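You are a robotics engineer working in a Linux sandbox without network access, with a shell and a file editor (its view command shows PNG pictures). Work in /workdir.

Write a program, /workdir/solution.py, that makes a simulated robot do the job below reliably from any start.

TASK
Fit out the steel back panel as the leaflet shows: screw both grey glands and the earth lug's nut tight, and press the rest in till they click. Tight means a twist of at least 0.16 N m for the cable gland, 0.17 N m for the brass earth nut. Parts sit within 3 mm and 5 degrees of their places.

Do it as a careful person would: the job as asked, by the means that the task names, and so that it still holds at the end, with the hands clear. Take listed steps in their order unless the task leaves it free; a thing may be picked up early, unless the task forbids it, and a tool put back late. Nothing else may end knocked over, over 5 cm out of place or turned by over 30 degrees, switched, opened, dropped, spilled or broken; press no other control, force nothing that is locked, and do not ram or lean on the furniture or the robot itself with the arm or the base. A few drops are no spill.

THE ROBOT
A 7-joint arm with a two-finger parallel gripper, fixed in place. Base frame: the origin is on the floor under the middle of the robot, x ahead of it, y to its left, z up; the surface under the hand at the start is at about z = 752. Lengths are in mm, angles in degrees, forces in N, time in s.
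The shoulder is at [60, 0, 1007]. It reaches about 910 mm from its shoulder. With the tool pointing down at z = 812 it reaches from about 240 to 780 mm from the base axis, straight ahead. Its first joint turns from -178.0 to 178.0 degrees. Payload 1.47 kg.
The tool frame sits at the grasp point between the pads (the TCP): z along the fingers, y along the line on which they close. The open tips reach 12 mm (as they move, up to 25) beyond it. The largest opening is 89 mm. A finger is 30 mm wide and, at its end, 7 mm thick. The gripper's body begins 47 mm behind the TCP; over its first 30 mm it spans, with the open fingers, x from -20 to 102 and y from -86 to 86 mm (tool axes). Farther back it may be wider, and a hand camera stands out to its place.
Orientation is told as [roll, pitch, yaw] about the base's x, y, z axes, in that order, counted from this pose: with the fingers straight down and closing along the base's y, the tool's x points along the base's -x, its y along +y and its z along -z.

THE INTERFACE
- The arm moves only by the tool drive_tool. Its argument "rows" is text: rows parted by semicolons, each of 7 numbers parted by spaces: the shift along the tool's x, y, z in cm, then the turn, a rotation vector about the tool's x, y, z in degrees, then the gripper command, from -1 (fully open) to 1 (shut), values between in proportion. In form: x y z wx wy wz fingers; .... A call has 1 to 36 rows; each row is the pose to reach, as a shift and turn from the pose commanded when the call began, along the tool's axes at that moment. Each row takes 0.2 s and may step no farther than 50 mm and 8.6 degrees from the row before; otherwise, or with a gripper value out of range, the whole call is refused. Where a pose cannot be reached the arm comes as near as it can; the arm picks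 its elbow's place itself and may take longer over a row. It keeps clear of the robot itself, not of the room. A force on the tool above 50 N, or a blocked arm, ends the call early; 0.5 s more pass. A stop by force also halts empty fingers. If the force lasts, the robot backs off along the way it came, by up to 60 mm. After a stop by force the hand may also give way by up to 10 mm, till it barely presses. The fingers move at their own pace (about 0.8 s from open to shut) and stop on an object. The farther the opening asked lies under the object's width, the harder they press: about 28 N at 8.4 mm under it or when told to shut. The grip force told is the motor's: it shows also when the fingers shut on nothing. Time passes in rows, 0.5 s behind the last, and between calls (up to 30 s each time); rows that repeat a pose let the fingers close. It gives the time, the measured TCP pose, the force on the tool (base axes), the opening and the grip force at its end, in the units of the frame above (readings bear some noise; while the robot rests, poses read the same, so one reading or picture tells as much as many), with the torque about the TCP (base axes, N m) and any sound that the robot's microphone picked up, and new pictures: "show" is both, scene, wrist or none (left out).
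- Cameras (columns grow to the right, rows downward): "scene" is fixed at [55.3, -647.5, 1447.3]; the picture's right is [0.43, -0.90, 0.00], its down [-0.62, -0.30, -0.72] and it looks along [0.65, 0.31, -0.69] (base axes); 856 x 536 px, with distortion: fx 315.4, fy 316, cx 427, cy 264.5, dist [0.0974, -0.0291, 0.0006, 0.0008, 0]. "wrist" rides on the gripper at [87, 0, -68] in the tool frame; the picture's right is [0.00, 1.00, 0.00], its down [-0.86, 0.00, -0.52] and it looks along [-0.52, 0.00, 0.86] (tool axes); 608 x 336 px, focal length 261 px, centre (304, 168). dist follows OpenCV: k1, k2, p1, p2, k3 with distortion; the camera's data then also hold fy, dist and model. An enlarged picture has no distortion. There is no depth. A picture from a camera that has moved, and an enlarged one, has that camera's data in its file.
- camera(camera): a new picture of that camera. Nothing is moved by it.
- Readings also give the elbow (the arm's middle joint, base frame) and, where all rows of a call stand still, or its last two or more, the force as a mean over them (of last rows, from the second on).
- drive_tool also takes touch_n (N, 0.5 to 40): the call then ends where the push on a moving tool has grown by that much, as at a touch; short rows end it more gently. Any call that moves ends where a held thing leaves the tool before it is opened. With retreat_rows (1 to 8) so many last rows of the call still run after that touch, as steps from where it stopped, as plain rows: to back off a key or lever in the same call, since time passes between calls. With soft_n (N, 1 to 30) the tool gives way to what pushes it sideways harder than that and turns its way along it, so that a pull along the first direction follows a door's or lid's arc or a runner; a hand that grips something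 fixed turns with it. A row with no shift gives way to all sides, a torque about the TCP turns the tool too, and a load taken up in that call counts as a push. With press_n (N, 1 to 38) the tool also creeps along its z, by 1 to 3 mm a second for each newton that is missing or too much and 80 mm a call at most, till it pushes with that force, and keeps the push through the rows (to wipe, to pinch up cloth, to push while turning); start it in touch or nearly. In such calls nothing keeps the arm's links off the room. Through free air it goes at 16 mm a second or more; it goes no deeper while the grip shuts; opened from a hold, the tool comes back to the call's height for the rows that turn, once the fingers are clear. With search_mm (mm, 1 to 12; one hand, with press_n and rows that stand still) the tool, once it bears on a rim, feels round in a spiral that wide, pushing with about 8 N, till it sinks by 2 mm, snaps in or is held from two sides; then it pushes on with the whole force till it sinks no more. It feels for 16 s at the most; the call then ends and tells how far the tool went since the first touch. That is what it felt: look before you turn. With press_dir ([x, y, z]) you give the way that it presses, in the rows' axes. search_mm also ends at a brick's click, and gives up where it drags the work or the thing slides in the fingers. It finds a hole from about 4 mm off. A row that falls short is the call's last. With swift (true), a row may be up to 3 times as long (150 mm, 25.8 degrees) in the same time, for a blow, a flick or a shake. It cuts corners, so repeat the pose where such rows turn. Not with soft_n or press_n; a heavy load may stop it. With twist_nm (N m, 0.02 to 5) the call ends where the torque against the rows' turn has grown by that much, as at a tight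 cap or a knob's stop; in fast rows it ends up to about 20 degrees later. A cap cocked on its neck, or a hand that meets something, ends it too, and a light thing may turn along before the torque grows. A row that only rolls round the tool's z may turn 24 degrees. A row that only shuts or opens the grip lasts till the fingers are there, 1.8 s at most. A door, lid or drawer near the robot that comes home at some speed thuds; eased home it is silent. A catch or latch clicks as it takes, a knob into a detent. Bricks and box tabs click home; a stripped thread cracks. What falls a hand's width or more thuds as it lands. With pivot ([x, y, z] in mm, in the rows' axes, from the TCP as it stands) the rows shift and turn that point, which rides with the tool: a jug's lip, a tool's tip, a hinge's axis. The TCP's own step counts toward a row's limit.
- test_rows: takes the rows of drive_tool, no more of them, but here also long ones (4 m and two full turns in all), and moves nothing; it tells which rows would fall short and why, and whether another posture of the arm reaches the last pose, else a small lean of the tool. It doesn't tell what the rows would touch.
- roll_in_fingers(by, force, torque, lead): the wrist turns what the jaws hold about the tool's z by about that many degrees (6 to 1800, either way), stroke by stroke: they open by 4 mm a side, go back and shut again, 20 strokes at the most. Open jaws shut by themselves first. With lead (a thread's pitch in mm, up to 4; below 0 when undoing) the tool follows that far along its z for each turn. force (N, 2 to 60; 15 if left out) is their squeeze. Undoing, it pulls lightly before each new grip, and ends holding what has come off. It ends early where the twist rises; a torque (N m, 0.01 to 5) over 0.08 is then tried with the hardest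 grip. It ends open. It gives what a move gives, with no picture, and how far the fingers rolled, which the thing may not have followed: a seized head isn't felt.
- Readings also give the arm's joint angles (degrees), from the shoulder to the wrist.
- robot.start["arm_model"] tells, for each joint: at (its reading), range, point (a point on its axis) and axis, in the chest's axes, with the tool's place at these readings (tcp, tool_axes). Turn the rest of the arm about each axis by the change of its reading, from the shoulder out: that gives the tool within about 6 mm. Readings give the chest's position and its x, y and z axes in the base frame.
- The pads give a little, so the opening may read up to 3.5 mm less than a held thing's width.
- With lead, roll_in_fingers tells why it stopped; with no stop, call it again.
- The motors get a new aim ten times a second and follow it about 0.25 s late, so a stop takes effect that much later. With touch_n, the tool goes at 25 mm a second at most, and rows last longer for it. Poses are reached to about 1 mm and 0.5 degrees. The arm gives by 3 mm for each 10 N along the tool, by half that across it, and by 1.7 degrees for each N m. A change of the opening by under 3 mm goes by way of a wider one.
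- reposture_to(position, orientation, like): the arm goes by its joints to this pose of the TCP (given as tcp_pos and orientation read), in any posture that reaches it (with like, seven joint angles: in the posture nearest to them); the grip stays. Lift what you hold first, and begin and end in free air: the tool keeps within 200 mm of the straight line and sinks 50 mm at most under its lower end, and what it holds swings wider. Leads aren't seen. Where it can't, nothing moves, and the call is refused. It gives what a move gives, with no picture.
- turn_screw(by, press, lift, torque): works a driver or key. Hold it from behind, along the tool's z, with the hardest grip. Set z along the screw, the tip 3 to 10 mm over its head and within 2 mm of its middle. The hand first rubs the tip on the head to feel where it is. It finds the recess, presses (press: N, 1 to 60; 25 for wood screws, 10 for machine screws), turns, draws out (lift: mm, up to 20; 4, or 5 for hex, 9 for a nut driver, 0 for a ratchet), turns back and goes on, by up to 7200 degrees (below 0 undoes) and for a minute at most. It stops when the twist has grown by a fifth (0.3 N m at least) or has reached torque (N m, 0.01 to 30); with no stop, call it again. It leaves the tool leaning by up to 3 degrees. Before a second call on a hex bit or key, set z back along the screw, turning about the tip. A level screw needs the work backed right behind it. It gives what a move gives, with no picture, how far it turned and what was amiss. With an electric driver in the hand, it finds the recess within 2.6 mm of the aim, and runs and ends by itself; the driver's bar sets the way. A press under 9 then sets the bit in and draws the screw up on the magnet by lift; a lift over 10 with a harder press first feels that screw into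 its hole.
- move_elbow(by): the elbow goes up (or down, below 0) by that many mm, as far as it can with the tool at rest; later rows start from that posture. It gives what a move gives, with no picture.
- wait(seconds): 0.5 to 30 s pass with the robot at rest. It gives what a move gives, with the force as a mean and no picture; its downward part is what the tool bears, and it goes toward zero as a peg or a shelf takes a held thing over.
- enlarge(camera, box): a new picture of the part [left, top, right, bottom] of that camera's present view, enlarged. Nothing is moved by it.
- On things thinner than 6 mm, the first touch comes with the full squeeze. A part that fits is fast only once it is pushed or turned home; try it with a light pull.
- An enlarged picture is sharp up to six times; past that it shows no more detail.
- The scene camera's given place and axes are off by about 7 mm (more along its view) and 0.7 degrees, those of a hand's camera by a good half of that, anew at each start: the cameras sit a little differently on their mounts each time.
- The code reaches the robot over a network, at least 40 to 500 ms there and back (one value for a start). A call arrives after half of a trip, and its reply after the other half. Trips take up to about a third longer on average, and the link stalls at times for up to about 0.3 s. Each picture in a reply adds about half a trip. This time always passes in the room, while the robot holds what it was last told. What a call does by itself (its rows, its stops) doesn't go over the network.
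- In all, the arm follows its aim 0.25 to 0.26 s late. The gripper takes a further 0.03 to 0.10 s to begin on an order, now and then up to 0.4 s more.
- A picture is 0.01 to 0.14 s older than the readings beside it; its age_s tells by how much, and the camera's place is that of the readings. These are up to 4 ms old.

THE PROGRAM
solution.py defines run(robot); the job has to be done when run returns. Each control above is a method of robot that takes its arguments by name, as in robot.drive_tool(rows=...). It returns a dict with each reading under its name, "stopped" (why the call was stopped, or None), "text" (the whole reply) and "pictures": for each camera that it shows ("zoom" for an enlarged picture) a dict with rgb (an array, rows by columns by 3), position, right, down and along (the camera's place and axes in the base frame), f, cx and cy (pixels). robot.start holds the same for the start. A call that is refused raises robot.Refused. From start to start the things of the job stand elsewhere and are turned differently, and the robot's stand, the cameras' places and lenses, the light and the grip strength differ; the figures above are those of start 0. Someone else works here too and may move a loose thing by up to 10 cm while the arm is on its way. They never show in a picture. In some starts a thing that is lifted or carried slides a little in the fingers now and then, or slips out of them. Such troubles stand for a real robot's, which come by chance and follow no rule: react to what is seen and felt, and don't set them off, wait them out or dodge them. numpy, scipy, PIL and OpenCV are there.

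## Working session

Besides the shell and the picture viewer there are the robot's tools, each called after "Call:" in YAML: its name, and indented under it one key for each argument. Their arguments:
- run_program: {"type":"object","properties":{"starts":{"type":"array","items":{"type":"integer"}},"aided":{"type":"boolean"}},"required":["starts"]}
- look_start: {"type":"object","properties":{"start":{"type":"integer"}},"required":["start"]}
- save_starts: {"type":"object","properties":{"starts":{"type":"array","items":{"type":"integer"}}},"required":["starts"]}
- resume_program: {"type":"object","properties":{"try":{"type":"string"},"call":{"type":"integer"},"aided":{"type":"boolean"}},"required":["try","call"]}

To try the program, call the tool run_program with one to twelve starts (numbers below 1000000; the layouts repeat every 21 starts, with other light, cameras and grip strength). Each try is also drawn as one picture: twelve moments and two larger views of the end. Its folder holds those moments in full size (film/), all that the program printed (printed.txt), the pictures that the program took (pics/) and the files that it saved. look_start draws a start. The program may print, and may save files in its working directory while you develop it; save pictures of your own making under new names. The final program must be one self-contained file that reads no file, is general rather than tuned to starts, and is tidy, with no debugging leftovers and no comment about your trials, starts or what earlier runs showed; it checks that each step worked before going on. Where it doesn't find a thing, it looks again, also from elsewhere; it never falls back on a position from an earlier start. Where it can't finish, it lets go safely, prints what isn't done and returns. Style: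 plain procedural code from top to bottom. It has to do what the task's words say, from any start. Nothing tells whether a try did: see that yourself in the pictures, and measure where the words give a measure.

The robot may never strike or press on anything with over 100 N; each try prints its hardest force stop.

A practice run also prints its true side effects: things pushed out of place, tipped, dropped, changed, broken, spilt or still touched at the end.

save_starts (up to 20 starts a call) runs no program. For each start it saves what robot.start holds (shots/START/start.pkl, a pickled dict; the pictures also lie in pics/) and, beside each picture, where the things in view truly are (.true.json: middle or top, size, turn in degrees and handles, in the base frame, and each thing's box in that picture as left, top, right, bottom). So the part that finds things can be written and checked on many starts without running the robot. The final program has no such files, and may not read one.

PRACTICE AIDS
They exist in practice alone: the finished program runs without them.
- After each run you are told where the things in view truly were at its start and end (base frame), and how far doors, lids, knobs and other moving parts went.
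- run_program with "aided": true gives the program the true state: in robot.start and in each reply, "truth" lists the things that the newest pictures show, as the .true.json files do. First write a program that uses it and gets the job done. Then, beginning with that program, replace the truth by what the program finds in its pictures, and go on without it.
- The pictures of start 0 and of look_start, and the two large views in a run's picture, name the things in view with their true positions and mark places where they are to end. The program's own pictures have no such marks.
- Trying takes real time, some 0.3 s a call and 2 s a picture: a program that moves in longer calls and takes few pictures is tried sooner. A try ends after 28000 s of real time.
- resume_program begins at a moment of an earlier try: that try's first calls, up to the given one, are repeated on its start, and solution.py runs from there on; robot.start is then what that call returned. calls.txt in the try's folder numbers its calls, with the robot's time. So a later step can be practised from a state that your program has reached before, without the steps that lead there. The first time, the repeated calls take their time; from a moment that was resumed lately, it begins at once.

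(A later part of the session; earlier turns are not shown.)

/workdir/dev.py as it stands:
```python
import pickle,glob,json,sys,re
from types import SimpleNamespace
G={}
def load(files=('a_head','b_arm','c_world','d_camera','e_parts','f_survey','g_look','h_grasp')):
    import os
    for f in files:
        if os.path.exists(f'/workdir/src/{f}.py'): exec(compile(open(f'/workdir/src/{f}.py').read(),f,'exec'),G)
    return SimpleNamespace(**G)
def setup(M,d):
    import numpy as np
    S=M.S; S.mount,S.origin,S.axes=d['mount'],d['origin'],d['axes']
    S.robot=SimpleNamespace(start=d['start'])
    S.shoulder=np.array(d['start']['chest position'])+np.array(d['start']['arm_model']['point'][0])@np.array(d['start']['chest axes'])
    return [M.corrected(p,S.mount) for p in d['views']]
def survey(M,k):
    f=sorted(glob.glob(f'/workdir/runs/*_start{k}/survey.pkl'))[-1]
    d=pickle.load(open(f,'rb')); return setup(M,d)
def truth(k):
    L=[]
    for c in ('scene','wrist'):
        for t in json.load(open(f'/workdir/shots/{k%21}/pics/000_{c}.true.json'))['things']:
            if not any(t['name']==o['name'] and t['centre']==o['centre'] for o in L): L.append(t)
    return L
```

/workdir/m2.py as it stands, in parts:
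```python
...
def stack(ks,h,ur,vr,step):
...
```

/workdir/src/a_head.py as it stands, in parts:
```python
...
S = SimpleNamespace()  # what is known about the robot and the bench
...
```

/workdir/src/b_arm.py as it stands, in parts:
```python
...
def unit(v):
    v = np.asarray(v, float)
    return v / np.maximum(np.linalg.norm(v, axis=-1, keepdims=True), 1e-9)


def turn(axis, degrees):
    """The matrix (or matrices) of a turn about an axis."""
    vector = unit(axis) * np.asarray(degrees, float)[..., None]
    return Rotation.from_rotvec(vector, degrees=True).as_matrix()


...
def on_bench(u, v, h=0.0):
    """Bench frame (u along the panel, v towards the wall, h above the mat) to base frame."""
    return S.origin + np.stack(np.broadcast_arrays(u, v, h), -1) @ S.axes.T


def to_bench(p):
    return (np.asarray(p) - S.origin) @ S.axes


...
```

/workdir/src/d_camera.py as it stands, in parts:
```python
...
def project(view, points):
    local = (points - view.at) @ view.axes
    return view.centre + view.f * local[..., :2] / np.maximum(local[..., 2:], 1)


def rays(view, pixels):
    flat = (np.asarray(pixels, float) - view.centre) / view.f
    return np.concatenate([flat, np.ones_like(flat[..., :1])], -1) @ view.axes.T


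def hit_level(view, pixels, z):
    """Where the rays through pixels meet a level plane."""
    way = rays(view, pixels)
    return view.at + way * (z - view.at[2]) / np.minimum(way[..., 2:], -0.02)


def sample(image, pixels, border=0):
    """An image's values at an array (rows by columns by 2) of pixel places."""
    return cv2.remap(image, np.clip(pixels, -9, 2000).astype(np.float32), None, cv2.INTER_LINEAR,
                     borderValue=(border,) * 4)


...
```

View /workdir/viz/m.png

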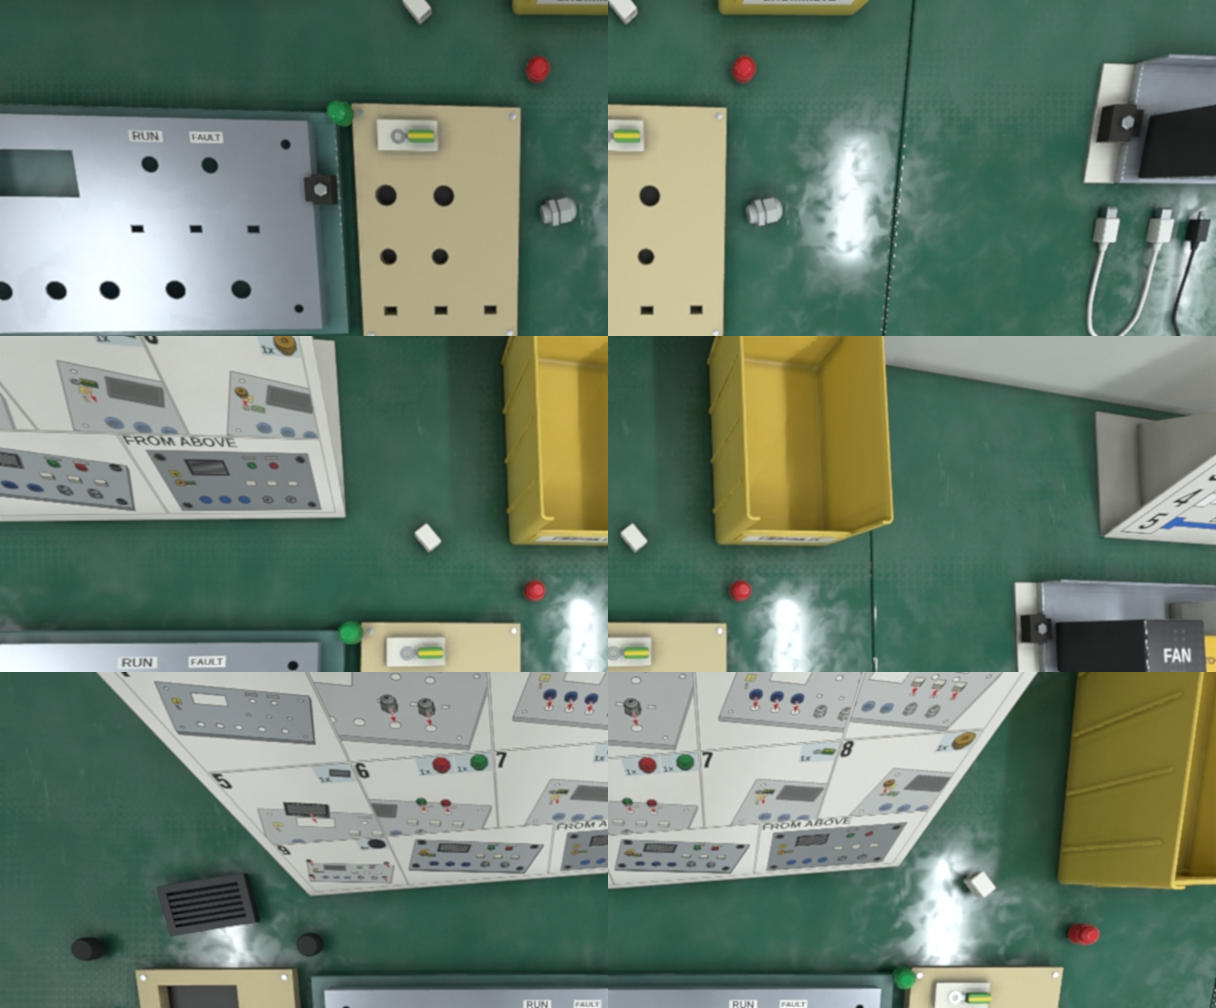

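```bash
cd /workdir && python3 - <<'E'
import dev,numpy as np,cv2
M=dev.load(); V=dev.survey(M,3); z0=M.S.origin[2]
def tri(*obs):
    A=np.zeros((3,3)); b=np.zeros(3)
    for i,p in obs:
        d=M.unit(M.rays(V[i],p)); Q=np.eye(3)-np.outer(d,d); A+=Q; b+=Q@V[i].at
    return M.to_bench(np.linalg.solve(A,b)).round()
g=lambda i,p:M.to_bench(M.hit_level(V[i],np.array(p),z0))
L=g(14,(311,222)); R=g(15,(292,193)); print(L,R,np.linalg.norm(L-R))
e=M.unit(R-L); n=np.array([-e[1],e[0],0])
for i,p,B in((14,(97,0),L),(15,(428,0),R)):
    a=M.to_bench(V[i].at); d=M.rays(V[i],p)@M.S.axes; t=((B-a)@e)/(d@e); P=a+t*d-B; print('edge',P@n,P[2],np.degrees(np.arctan2(P@n,P[2])))
print('flap',(g(16,(335,6))-R)@n)
print('bin bottom',g(15,(452,211)),g(17,(115,209)),g(17,(222,209)))
print('rim FL',tri((17,(140,182)),(15,(568,215))))
for h in (124,):
    print([M.to_bench(M.hit_level(V[17],np.array(p),z0+h)).round() for p in((140,182),(283,186),(132,0),(277,0))])
for h in (50,60,70): print(h,[M.to_bench(M.hit_level(V[17],np.array(p),z0+h)).round() for p in((249,201),(127,199))])
im=cv2.imread('shots/3/pics/000_scene.png'); im2=cv2.imread('shots/2/pics/000_scene.png')
b=[t for t in dev.truth(3) if t['name']=='earth lug'][0]['box']
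cv2.imwrite('viz/m.png',np.hstack([cv2.resize(V[17].rgb[100:230,90:300,::-1],None,fx=3,fy=3,interpolation=cv2.INTER_CUBIC),cv2.resize(im[b[1]-110:b[1]+20,b[0]-20:b[0]+190],None,fx=3,fy=3,interpolation=cv2.INTER_CUBIC)]))
E
```

```text
[-209.03936289  206.89166373    0.        ] [215.54815791 238.3012381    0.        ] 425.74772363745825
edge 128.47768760043908 227.17108267359885 29.490536638005057
edge 114.24164692361411 192.1654414528487 30.731327348284772
flap 192.513540460434
bin bottom [397.77050323 218.41302026   0.        ] [402.05246681 217.20027981   0.        ] [541.2029154  223.82147697   0.        ]
rim FL [390. 216. 128.]
[array([391., 216., 124.]), array([538., 221., 124.]), array([384., 382., 124.]), array([535., 408., 124.])]
50 [array([547., 223.,  50.]), array([401., 218.,  50.])]
60 [array([541., 221.,  60.]), array([398., 215.,  60.])]
70 [array([535., 218.,  70.]), array([395., 213.,  70.])]
```

View /workdir/viz/m.png

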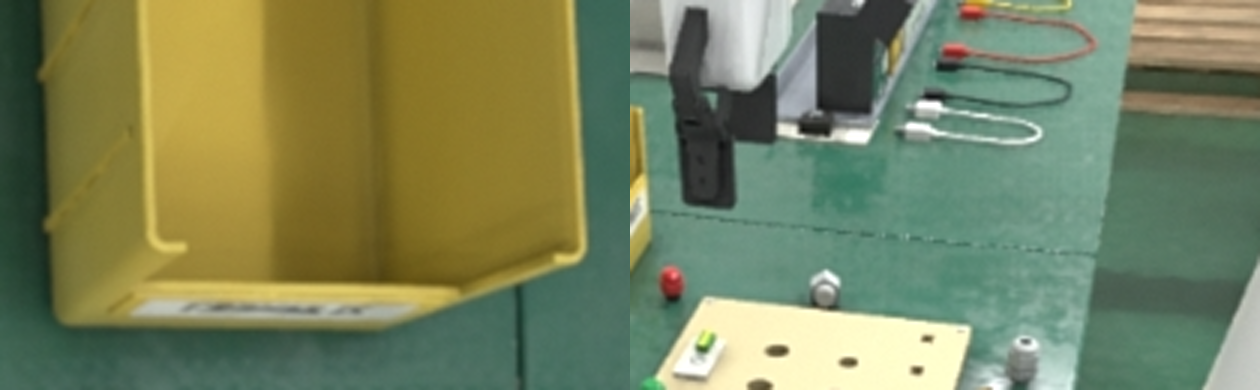

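```bash
cd /workdir
python3 - <<'E'
import dev,numpy as np,cv2
M=dev.load()
def at(V,pts):
    out=[]
    for w in V:
        px=M.project(w,pts); ok=(px[...,0]>3)&(px[...,0]<604)&(px[...,1]>3)&(px[...,1]<332)
        if ok.mean()>.9: out.append(np.median(M.sample(w.rgb,px)[ok],0))
    return np.array(out,float)
g=lambda u,v,h,r:M.on_bench(*np.meshgrid(u+np.linspace(-r,r,7),v+np.linspace(-r,r,7)),h)
f=lambda a:'%.2f %.2f %3d-%3d'%(np.median(a[:,0]/a[:,1]),np.median(a[:,2]/a[:,1]),a[:,1].min(),a[:,1].max()) if len(a) else '-'
for k in range(10):
    V=dev.survey(M,k); T=dev.truth(k)
    s=f'{k} ply {f(at(V,g(-340,20,15,15)))} | panel {f(at(V,g(-50,-20,30,15)))} | mat {f(at(V,g(-480,200,0,30)))}'
    for n in('buffer','green','clip','gland'):
        a=np.vstack([at(V,np.array(t['centre'])+[0,0,5]+g(0,0,0,5)-M.S.origin).reshape(-1,3) for t in T if n in t['name']]); s+=f' | {n[:3]} {f(a)}'
    print(s)
E
```

```text
0 ply 1.09 0.80 157-196 | panel 0.98 1.08 145-242 | mat 0.64 0.87 100-110 | buf 0.98 1.02  40- 62 | gre 0.32 0.56 149-157 | cli 1.02 0.98 180-245 | gla 1.00 1.01 119-181
1 ply 1.11 0.76 166-201 | panel 1.01 1.01 148-254 | mat 0.67 0.83  96-104 | buf 1.02 0.96  41- 69 | gre 0.26 0.50 164-187 | cli 1.01 0.96 224-255 | gla 1.02 0.96 136-216
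2 ply 1.10 0.75 181-188 | panel 1.00 1.00 136-237 | mat 0.67 0.82 100-110 | buf 1.00 0.94  47- 58 | gre 0.31 0.52 122-147 | cli 1.01 0.94 216-246 | gla 1.01 0.94 154-194
3 ply 1.05 0.79 168-192 | panel 0.95 1.05 144-244 | mat 0.61 0.86  94-100 | buf 0.94 1.00  46- 58 | gre 0.27 0.54 131-157 | cli 0.98 0.97 194-255 | gla 0.96 0.99 124-179
4 ply 1.09 0.78 162-178 | panel 0.98 1.04 129-228 | mat 0.65 0.85  97-105 | buf 1.00 0.98  49- 60 | gre 0.31 0.54 114-153 | cli 1.00 0.96 186-243 | gla 0.98 0.98 115-170
5 ply 0.94 0.85 136-202 | panel 0.85 1.13 177-237 | mat 0.55 0.93 104-117 | buf 0.84 1.10  37- 70 | gre 0.31 0.61 147-218 | cli 0.90 1.00 225-255 | gla 0.87 1.07 105-213
6 ply 1.14 0.74 159-189 | panel 1.02 0.99 127-213 | mat 0.68 0.81  90-101 | buf 1.04 0.93  45- 62 | gre 0.27 0.49 126-169 | cli 1.05 0.92 202-255 | gla 1.04 0.93 161-195
7 ply 1.14 0.75 147-186 | panel 1.02 1.00 121-254 | mat 0.62 0.80  82- 99 | buf 1.02 0.94  39- 56 | gre 0.38 0.55 123-183 | cli 1.04 0.93 193-254 | gla 1.03 0.95  86-174
8 ply 1.06 0.80 170-217 | panel 0.95 1.06 152-245 | mat 0.62 0.86  99-113 | buf 0.96 1.00  42- 69 | gre 0.29 0.55 132-176 | cli 0.99 0.99 212-255 | gla 0.96 0.99  83-187
9 ply 1.06 0.77 197-218 | panel 0.96 1.04 156-250 | mat 0.63 0.85 106-121 | buf 0.96 0.98  38- 65 | gre 0.25 0.52 139-186 | cli 1.00 0.96 166-255 | gla 0.97 0.98 117-206
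```

```bash
cd /workdir && cat > src/a_head.py <<'E'
"""Fits out the steel back panel in the leaflet's order."""
from types import SimpleNamespace

import cv2
import numpy as np
from scipy import ndimage
from scipy.optimize import least_squares
from scipy.spatial.transform import Rotation

S = SimpleNamespace()  # what is known about the robot and the bench
X, Y, Z = np.eye(3)

# The robot.
DOWN = np.diag([-1.0, 1.0, -1.0])  # the tool's axes at orientation [0, 0, 0]
FULL_OPENING = 89.0
JOINT_LOW = np.array([-170, -72, -1, 16, -115, -40, -166])
JOINT_HIGH = np.array([170, 110, 1, 166, 115, 165, 166])
CAMERA_AT = np.array([87.0, 0.0, -68.0])  # the hand camera in the tool frame
CAMERA_AXES = np.array([[0, 1, 0], [-0.8561, 0, -0.5168], [-0.5168, 0, 0.8561]]).T
FOCAL, WIDTH, HEIGHT = 261.1, 608, 336

# The workplace, in the bench frame: u along the panel, v towards the wall, h above the mat.
PANEL_TOP, BOARD_TOP, NEST_FLOOR = 30.0, 15.0, 3.0
# The panel's holes: u, v, width.
HOLES = np.array([[112, -62, 19], [48, -62, 19], [-15, -62, 19], [-65, -62, 19], [-115, -62, 19],
                  [130, 0, 10], [75, 0, 10], [20, 0, 10], [95, 62, 15], [40, 62, 15],
                  [168, -83, 9], [-168, -83, 9], [168, 83, 9], [-168, 83, 9]], float)
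# The round nests in the two parts boards: u, v, width.
NESTS = np.array([[-260, 30, 22], [-260, -30, 22], [-260, -90, 22], [260, 35, 22], [320, 35, 22],
                  [260, -30, 17.5], [315, -30, 17.5],
                  [-315, -35, 11], [-370, -35, 11], [-315, -90, 11], [-370, -90, 11]])
# Fixed shapes, later ones over earlier ones: u from, u to, v from, v to, h.
MAT = (-590, 590, -222, 455, 0)
JIG = [(-210, 210, -117, 117, 8), (-190, 190, -105, 105, PANEL_TOP),
       (-212, -182, 24, 56, 46), (182, 212, 24, 56, 46), (-158, -152, -3, 3, 46)]
BOARDS = [(-400, -230, -125, 125, BOARD_TOP), (230, 400, -125, 125, BOARD_TOP)]
LUG_REST = (257, 313, 80, 110, 23)
POCKETS = [(-378, -292, 62, 108, NEST_FLOOR)] + [(u - 7, u + 7, -95, -85, NEST_FLOOR) for u in (260, 315, 370)]
ROOM = [(-900, -640, -222, 600, 140), (640, 900, -222, 600, 140), (-900, -760, 100, 600, 320),
        (760, 900, 100, 600, 320), (-900, 900, 455, 600, 2000)]
LEAFLET_SIZE, BIN_SIZE = (426, 193, 270), (152, 236, 128)  # width, depth, height
LEAFLET_LEAN = 30.0
MAP_CORNER, MAP_SHAPE = np.array([-900, -320]), (860, 1801)  # height maps have 1 mm cells
E
cat > src/c_world.py <<'E'


# ---------------------------------------------------------------- what stands in the way

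def cells(uv):
    """Columns and rows of bench places in a height map."""
    return np.clip(np.rint(uv[..., :2] - MAP_CORNER), 0, np.array(MAP_SHAPE[::-1]) - 1).astype(np.int32)


def height_at(heights, uv):
    column, row = np.moveaxis(cells(np.asarray(uv)), -1, 0)
    return heights[row, column]


def draw_ground():
    """The height map of all that is fixed."""
    heights = np.zeros(MAP_SHAPE, np.float32)
    for u0, u1, v0, v1, h in JIG + BOARDS + [LUG_REST] + POCKETS + ROOM:
        cv2.rectangle(heights, *cells(np.array([[u0, v0], [u1, v1]])).tolist(), float(h), -1)
    for u, v, width in NESTS:
        cv2.circle(heights, cells(np.array([u, v])).tolist(), int(width / 2), NEST_FLOOR, -1)
    return heights


def map_places(origin, yaw):
    """Every cell's place along and behind a front edge, given by its middle and its turn."""
    v, u = np.indices(MAP_SHAPE, np.float32) + (MAP_CORNER - origin)[::-1, None, None].astype(np.float32)
    cos, sin = np.cos(np.radians(yaw)), np.sin(np.radians(yaw))
    return u * cos + v * sin, v * cos - u * sin
E
cat > src/f_survey.py <<'E'


# ---------------------------------------------------------------- colours

def ramp(value, zero, one):
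    return np.clip((value - zero) / (one - zero), 0, 1)


def on_level(views, images, points):
    """What each view's image shows at an array of points; NaN outside its picture."""
    return np.array([sample(np.float32(image), project(view, points), np.nan)
                     for view, image in zip(views, images)])


def white_balance(views):
    """Gains for red, green and blue that take the cast out, judged by the plywood boards."""
    u, v = np.meshgrid(np.r_[-390:-290:10, 340:390:10], np.r_[-10:50:10])
    wood = on_level(views, [view.rgb for view in views], on_bench(u, v, BOARD_TOP))
    return np.float32([1.09, 1, 0.79] / np.nanmedian(wood / (wood[..., 1:2] + 1), (0, 1, 2)))


def colours(view, blur=0.8):
    """How much each pixel looks like each material, from 0 to 1."""
    r, g, b = np.moveaxis(cv2.GaussianBlur(view.rgb * S.balance, None, blur) + 2, 2, 0)
    red, blue = r / g, b / g
    mat = ramp(red, 0.85, 0.75) * ramp(blue, 0.66, 0.72) * ramp(blue, 1.05, 0.95)
    wood = ramp(red, 0.95, 1.02) * ramp(blue, 0.62, 0.7) * ramp(blue, 0.9, 0.84)
    known = np.r_[g[mat > 0.5], g[wood > 0.5] / 1.75]
    light = g / (np.median(known) if len(known) > 3000 else 100)
    plain = ramp(red, 0.74, 0.9) * ramp(red, 1.35, 1.15) * ramp(blue, 0.82, 0.92) * ramp(blue, 1.4, 1.2)
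    return dict(black=plain * ramp(light, 1.0, 0.75), white=plain * ramp(light, 0.7, 1.0),
                blue=ramp(blue, 1.15, 1.5), red=ramp(red, 1.35, 1.8),
                green=ramp(blue, 0.74, 0.62) * ramp(red, 0.8, 0.65),
                brass=ramp(blue, 0.66, 0.52) * ramp(red, 0.85, 1.0) * ramp(red, 1.8, 1.5), light=light)


# ---------------------------------------------------------------- the survey

def find_front_edge(seen, places, size, u_range, v_range):
    """Middle and turn of the front edge of a box, from its colour on the mat's level."""
    along = np.linspace(-size[0] / 2 + 6, size[0] / 2 - 6, 24)
    side = np.linspace(6, 50, 8)
    marks = [(along, 0 * along + 4 * sign, sign) for sign in (1, -1)]
    marks += [(0 * side + end * (size[0] / 2 - 4 * sign), side, sign) for end in (1, -1) for sign in (1, -1)]
    spots = np.concatenate([a + 1j * b for a, b, _ in marks])
    signs = np.concatenate([0 * a + sign for a, _, sign in marks])
    u, v, yaw = (a.ravel() for a in np.meshgrid(np.arange(*u_range, 4), np.arange(*v_range, 3), np.arange(-20, 21)))
    at = (u + 1j * v - complex(*places[0, 0]))[:, None] + np.exp(1j * np.radians(yaw))[:, None] * spots
    index = np.array([at.imag, at.real]) / (places[0, 1, 0] - places[0, 0, 0])
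    scores = ndimage.map_coordinates(seen, index, order=1) @ signs / (signs > 0).sum()
    best = scores.argmax()
    return np.array([u[best], v[best]]), yaw[best], scores[best]


def place_furniture(views, maps):
    """Puts the leaflet and the bin into the height map; False where one isn't made out."""
    places = np.stack(np.meshgrid(np.arange(-600.0, 600, 3), np.arange(100.0, 440, 3)), -1)
    points = on_bench(places[..., 0], places[..., 1], 1)
    white, yellow = (np.nan_to_num(np.fmin.reduce(on_level(views, [m[name] for m in maps], points)))
                     for name in ("white", "brass"))
    leaflet = find_front_edge(white, places, LEAFLET_SIZE, (-100, 100), (150, 330))
    box = find_front_edge(yellow, places, BIN_SIZE, (380, 540), (150, 330))
    print(leaflet, box)
    along, behind = map_places(*leaflet[:2])
    slope = np.minimum((behind + 5) / np.tan(np.radians(LEAFLET_LEAN)), LEAFLET_SIZE[2])
    S.furniture = np.where((np.abs(along) < LEAFLET_SIZE[0] / 2 + 4) & (behind > -5), slope, 0)
    along, behind = map_places(*box[:2])
    S.furniture[(np.abs(along) < BIN_SIZE[0] / 2 + 8) & (behind > -6)] = BIN_SIZE[2]
    S.furniture = np.float32(S.furniture)
    return min(leaflet[2], box[2]) > 0.3


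def spot_parts(views, maps):
    """For each colour, places on the bench that show it, as (score, width, point), best first."""
    step = 2.0
    places = np.stack(np.meshgrid(np.arange(MAT[0] + 10, MAT[1] - 10, step), np.arange(MAT[2], MAT[3], step)), -1)
    level = np.where(ndimage.maximum_filter(height_at(S.ground, places), 5) > 7, 22.0, 15.0)
    points = on_bench(places[..., 0], places[..., 1], level)
    free = ndimage.maximum_filter(height_at(np.maximum(S.furniture * 99, S.ground), places), 3) < 20
    hollow = np.float32(ndimage.maximum_filter(height_at(S.ground, places) == NEST_FLOOR, 3))
    spots = {}
    for name in ("black", "white", "blue", "red", "green", "brass"):
        seen = np.sort(on_level(views, [m[name] for m in maps], points), 0)
        count = np.isfinite(seen).sum(0)
        rank = count // (4 if name == "white" else 2)  # glare shows in some views only
        shown = np.nan_to_num(np.take_along_axis(seen, rank[None], 0)[0]) * free
        weight = 1 - 0.9 * hollow if name == "black" else 1 + 0 * hollow
        score = ndimage.gaussian_filter(shown * weight, 7 / step) / ndimage.gaussian_filter(weight, 7 / step)
        inside = ndimage.distance_transform_edt(ndimage.binary_closing(shown > 0.4, iterations=2)) * step
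        score += 0.02 * ndimage.gaussian_filter(inside, 3)
        peaks = (score == ndimage.maximum_filter(score, int(20 / step) + 1)) & (score > 0.08) & free
        spots[name] = sorted(zip(score[peaks], 2 * inside[peaks], points[peaks]), key=lambda spot: -spot[0])
        S.dbg[name] = shown
    return spots
E
cat > t_det.py <<'E'
import dev,numpy as np,cv2,sys,time
M=dev.load(); S=M.S; S.dbg={}; S.ground=M.draw_ground()
col={'buffer':'black','grille':'black','clip':'white','gland':'white','grommet':'blue','red':'red','green':'green','nut':'brass'}
for k in map(int,sys.argv[1:]):
    V=dev.survey(M,k); T=dev.truth(k); t=time.time()
    S.balance=M.white_balance(V); maps=[M.colours(v) for v in V]
    M.place_furniture(V,maps); sp=M.spot_parts(V,maps)
    s=f'{k} {time.time()-t:.1f}s '
    for n,L in sp.items():
        tt=[(key,np.array(t['centre'])) for t in T for key in col if key in t['name'] and col[key]==n]
        s+='\n  '+n+':'
        for sc,w,p in L[:len(tt)+3]:
            d=[np.linalg.norm((p-c)[:2]) for _,c in tt]
            s+=f' {tt[np.argmin(d)][0][:3]}({sc:.2f},w{w:.0f},d{min(d):.0f})' if d and min(d)<40 else f' ?({sc:.2f},w{w:.0f},{M.to_bench(p)[0]:.0f},{M.to_bench(p)[1]:.0f})'
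    print(s.replace('\n  blue','\n  B').replace('\n  red',' R').replace('\n  green',' G').replace('\n  brass',' N'))
E
python3 t_det.py 0 1 2 3 4 5 6 7 8 9
```

```text
(array([ 24, 222]), np.int64(11), np.float64(0.9035994290712551)) (array([520, 231]), np.int64(3), np.float64(0.7122925830321037))
0 10.8s 
  black: gri(1.46,w56,d10) ?(1.34,w44,-332,84) buf(0.92,w25,d1) buf(0.90,w24,d1) buf(0.86,w23,d1) buf(0.86,w23,d0) ?(0.38,w8,218,44) ?(0.32,w16,260,36)
  white: ?(1.45,w56,548,102) ?(1.31,w40,556,-148) ?(1.12,w20,-568,-146) gla(0.91,w25,d2) cli(0.87,w20,d1) cli(0.87,w20,d2) cli(0.85,w20,d2) gla(0.77,w24,d3)
  B: gro(1.12,w31,d2) gro(1.11,w31,d1) gro(1.07,w28,d3) R: red(0.91,w23,d1) G: gre(0.94,w24,d0) N: ?(1.38,w48,410,254) ?(1.37,w46,404,374) ?(1.37,w47,406,318)
(array([ 32, 219]), np.int64(2), np.float64(0.9614488560815516)) (array([468, 249]), np.int64(4), np.float64(0.6912444778252393))
1 8.2s 
  black: gri(1.46,w56,d3) buf(0.99,w25,d2) buf(0.94,w24,d2) buf(0.94,w25,d2) buf(0.60,w23,d1) ?(0.34,w9,216,-162) ?(0.31,w16,260,34) ?(0.30,w13,-260,30)
  white: ?(1.19,w28,562,-146) ?(1.19,w28,-564,-148) ?(1.11,w24,-566,40) cli(0.94,w23,d1) gla(0.89,w28,d3) gla(0.88,w28,d3) cli(0.86,w18,d3) cli(0.81,w20,d1)
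  B: gro(1.12,w32,d1) gro(1.12,w30,d3) gro(1.09,w30,d3) R: red(0.87,w23,d2) G: gre(0.88,w23,d2) ?(0.25,w0,368,356) N: ?(1.24,w32,560,428) ?(1.02,w24,406,226) ?(0.93,w25,218,-34)
(array([ 60, 216]), np.int64(2), np.float64(0.9313385646882864)) (array([520, 243]), np.int64(3), np.float64(0.7040132686495781))
2 10.0s 
  black: gri(1.46,w56,d3) buf(1.00,w27,d1) buf(0.95,w25,d2) buf(0.94,w23,d3) buf(0.93,w23,d1) ?(0.28,w13,260,36) ?(0.28,w14,-260,30) ?(0.25,w4,184,-176)
  white: ?(1.20,w28,562,-142) ?(1.12,w20,-568,-146) ?(1.08,w28,558,48) ?(0.95,w16,-570,40) gla(0.93,w23,d4) gla(0.91,w28,d2) cli(0.89,w20,d1) cli(0.84,w20,d1)
  B: gro(1.12,w29,d2) gro(1.09,w30,d1) gro(1.09,w30,d0) R: red(0.92,w24,d1) G: gre(1.00,w27,d1) ?(0.49,w16,374,358) N: ?(1.39,w48,410,254) ?(1.38,w48,408,300) ?(1.38,w48,404,376)
(array([  0, 222]), np.int64(4), np.float64(0.8644650757967611)) (array([520, 237]), np.int64(3), np.float64(0.767521339096129))
3 7.4s 
  black: gri(1.46,w56,d5) ?(1.34,w44,-338,86) buf(0.93,w24,d2) buf(0.92,w24,d2) buf(0.91,w23,d1) buf(0.88,w23,d3) ?(0.31,w16,260,36) ?(0.28,w8,218,36)
  white: ?(1.38,w48,552,-150) ?(1.21,w28,-564,44) ?(1.18,w28,562,48) gla(1.11,w28,d3) cli(0.93,w20,d2) cli(0.92,w20,d2) cli(0.92,w20,d2) ?(0.89,w0,-580,-94)
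  B: gro(1.13,w32,d1) gro(1.10,w30,d1) gro(1.09,w29,d1) R: red(0.91,w23,d2) G: gre(0.91,w23,d1) ?(0.29,w0,372,358) ?(0.22,w6,378,388) N: ?(1.38,w48,410,254) ?(1.37,w46,408,304) ?(1.36,w45,404,368)
(array([ 20, 201]), np.int64(0), np.float64(0.8899764824658633)) (array([468, 237]), np.int64(0), np.float64(0.7142114863934694))
4 6.8s 
  black: gri(1.47,w56,d7) gri(1.47,w56,d12) ?(1.09,w24,-360,86) buf(1.00,w24,d1) ?(0.99,w20,-306,88) buf(0.93,w24,d0) buf(0.92,w24,d1) buf(0.87,w23,d2)
  white: ?(1.29,w40,-558,-144) ?(1.24,w32,560,50) ?(1.22,w32,560,-146) gla(1.08,w28,d2) gla(0.91,w25,d1) cli(0.90,w20,d1) cli(0.89,w20,d2) cli(0.83,w20,d2)
  B: gro(1.14,w34,d1) gro(1.12,w32,d2) gro(1.09,w30,d2) R: red(0.41,w0,d2) G: gre(0.93,w23,d1) ?(0.51,w14,374,358) N: ?(1.11,w16,568,278) ?(1.11,w16,568,280) ?(1.11,w16,568,282)
(array([ 20, 216]), np.int64(-5), np.float64(0.8957414765289287)) (array([468, 228]), np.int64(4), np.float64(0.643201349789706))
5 8.7s 
  black: gri(1.48,w56,d11) gri(1.47,w56,d13) buf(0.96,w24,d1) buf(0.95,w24,d2) buf(0.94,w24,d3) buf(0.94,w23,d2) ?(0.35,w16,260,36) ?(0.35,w8,218,38)
  white: ?(1.36,w44,554,106) ?(1.29,w40,-558,-154) ?(1.20,w28,562,-146) ?(1.17,w24,-566,-196) gla(0.93,w24,d2) cli(0.91,w20,d1) cli(0.85,w20,d1) gla(0.78,w27,d3)
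  B: gro(1.11,w30,d1) gro(1.10,w30,d2) gro(1.07,w30,d0) R: red(0.87,w23,d1) G: gre(0.87,w23,d1) N: ?(1.26,w36,558,424) ?(0.89,w24,462,-56) ?(0.11,w4,476,220)
(array([  0, 213]), np.int64(-3), np.float64(0.8920991722203325)) (array([520, 231]), np.int64(3), np.float64(0.6574567134259268))
6 9.6s 
  black: gri(1.48,w56,d4) ?(1.34,w44,-332,84) buf(0.99,w27,d1) buf(0.95,w25,d2) buf(0.92,w23,d3) buf(0.91,w22,d1) ?(0.46,w6,160,-140) ?(0.39,w8,274,264)
  white: ?(1.25,w36,558,68) ?(1.14,w24,564,-136) ?(1.10,w24,-566,-146) ?(1.03,w0,-578,-186) cli(0.92,w22,d1) gla(0.89,w24,d4) cli(0.85,w18,d2) cli(0.83,w18,d2)
  B: gro(1.12,w32,d1) gro(1.09,w31,d1) gro(1.09,w31,d1) R: red(0.93,w24,d2) G: gre(0.89,w22,d2) ?(0.15,w4,382,330) ?(0.13,w4,224,52) N: ?(1.36,w46,410,254) ?(1.36,w44,408,324) ?(1.36,w44,410,286)
(array([-16, 207]), np.int64(-3), np.float64(0.9127863160817015)) (array([520, 237]), np.int64(2), np.float64(0.749341924849432))
7 9.9s 
  black: gri(1.47,w56,d8) ?(1.34,w44,-332,84) buf(0.90,w24,d3) buf(0.89,w23,d0) buf(0.85,w23,d1) ?(0.59,w12,232,-160) buf(0.50,w20,d0) ?(0.37,w8,218,44)
  white: ?(1.19,w28,562,120) ?(1.19,w28,562,96) ?(0.96,w0,578,-138) cli(0.91,w20,d3) cli(0.90,w20,d2) gla(0.89,w25,d6) gla(0.83,w20,d5) cli(0.70,w16,d3)
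  B: gro(1.13,w32,d2) gro(1.10,w32,d2) gro(1.09,w30,d1) R: red(0.89,w23,d1) G: gre(0.90,w20,d4) ?(0.14,w4,380,334) N: ?(1.39,w48,406,376) ?(1.38,w48,408,320) ?(1.38,w48,410,276)
(array([-12, 219]), np.int64(3), np.float64(0.9120130466086266)) (array([468, 237]), np.int64(3), np.float64(0.6806538222866948))
8 9.9s 
  black: gri(1.48,w57,d6) ?(1.34,w44,-320,84) buf(0.99,w24,d1) buf(0.94,w24,d2) buf(0.93,w23,d2) buf(0.88,w23,d3) ?(0.35,w16,260,36) ?(0.32,w13,-260,30)
  white: ?(1.35,w44,546,92) ?(1.31,w41,554,60) ?(1.30,w40,556,-152) ?(1.16,w28,-564,-146) gla(0.90,w23,d4) cli(0.87,w20,d2) cli(0.85,w20,d3) cli(0.83,w20,d1)
  B: gro(1.11,w30,d1) gro(1.10,w29,d1) gro(1.08,w30,d1) R: red(0.92,w23,d1) G: gre(0.92,w24,d1) ?(0.17,w0,372,358) N: ?(1.21,w28,562,426) ?(0.84,w22,254,-88) ?(0.49,w9,406,220)
(array([ 64, 198]), np.int64(-3), np.float64(0.8977484285831452)) (array([468, 240]), np.int64(2), np.float64(0.7093673157462035))
9 9.7s 
  black: gri(1.48,w57,d5) buf(1.34,w44,d6) buf(0.94,w24,d2) buf(0.92,w24,d0) buf(0.92,w24,d0) ?(0.31,w4,116,-168) ?(0.31,w8,218,40) ?(0.31,w14,260,36)
  white: ?(1.42,w53,546,90) ?(1.31,w40,556,-144) ?(0.97,w24,-564,-156) cli(0.94,w23,d4) cli(0.93,w20,d1) gla(0.89,w27,d2) gla(0.87,w25,d1) cli(0.85,w20,d3)
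  B: gro(1.11,w32,d0) gro(1.09,w30,d1) gro(1.09,w30,d1) R: red(0.84,w23,d1) G: gre(0.88,w23,d1) ?(0.08,w4,376,326) N: ?(1.18,w28,562,428) ?(0.87,w22,196,134) ?(0.70,w16,406,222)
```

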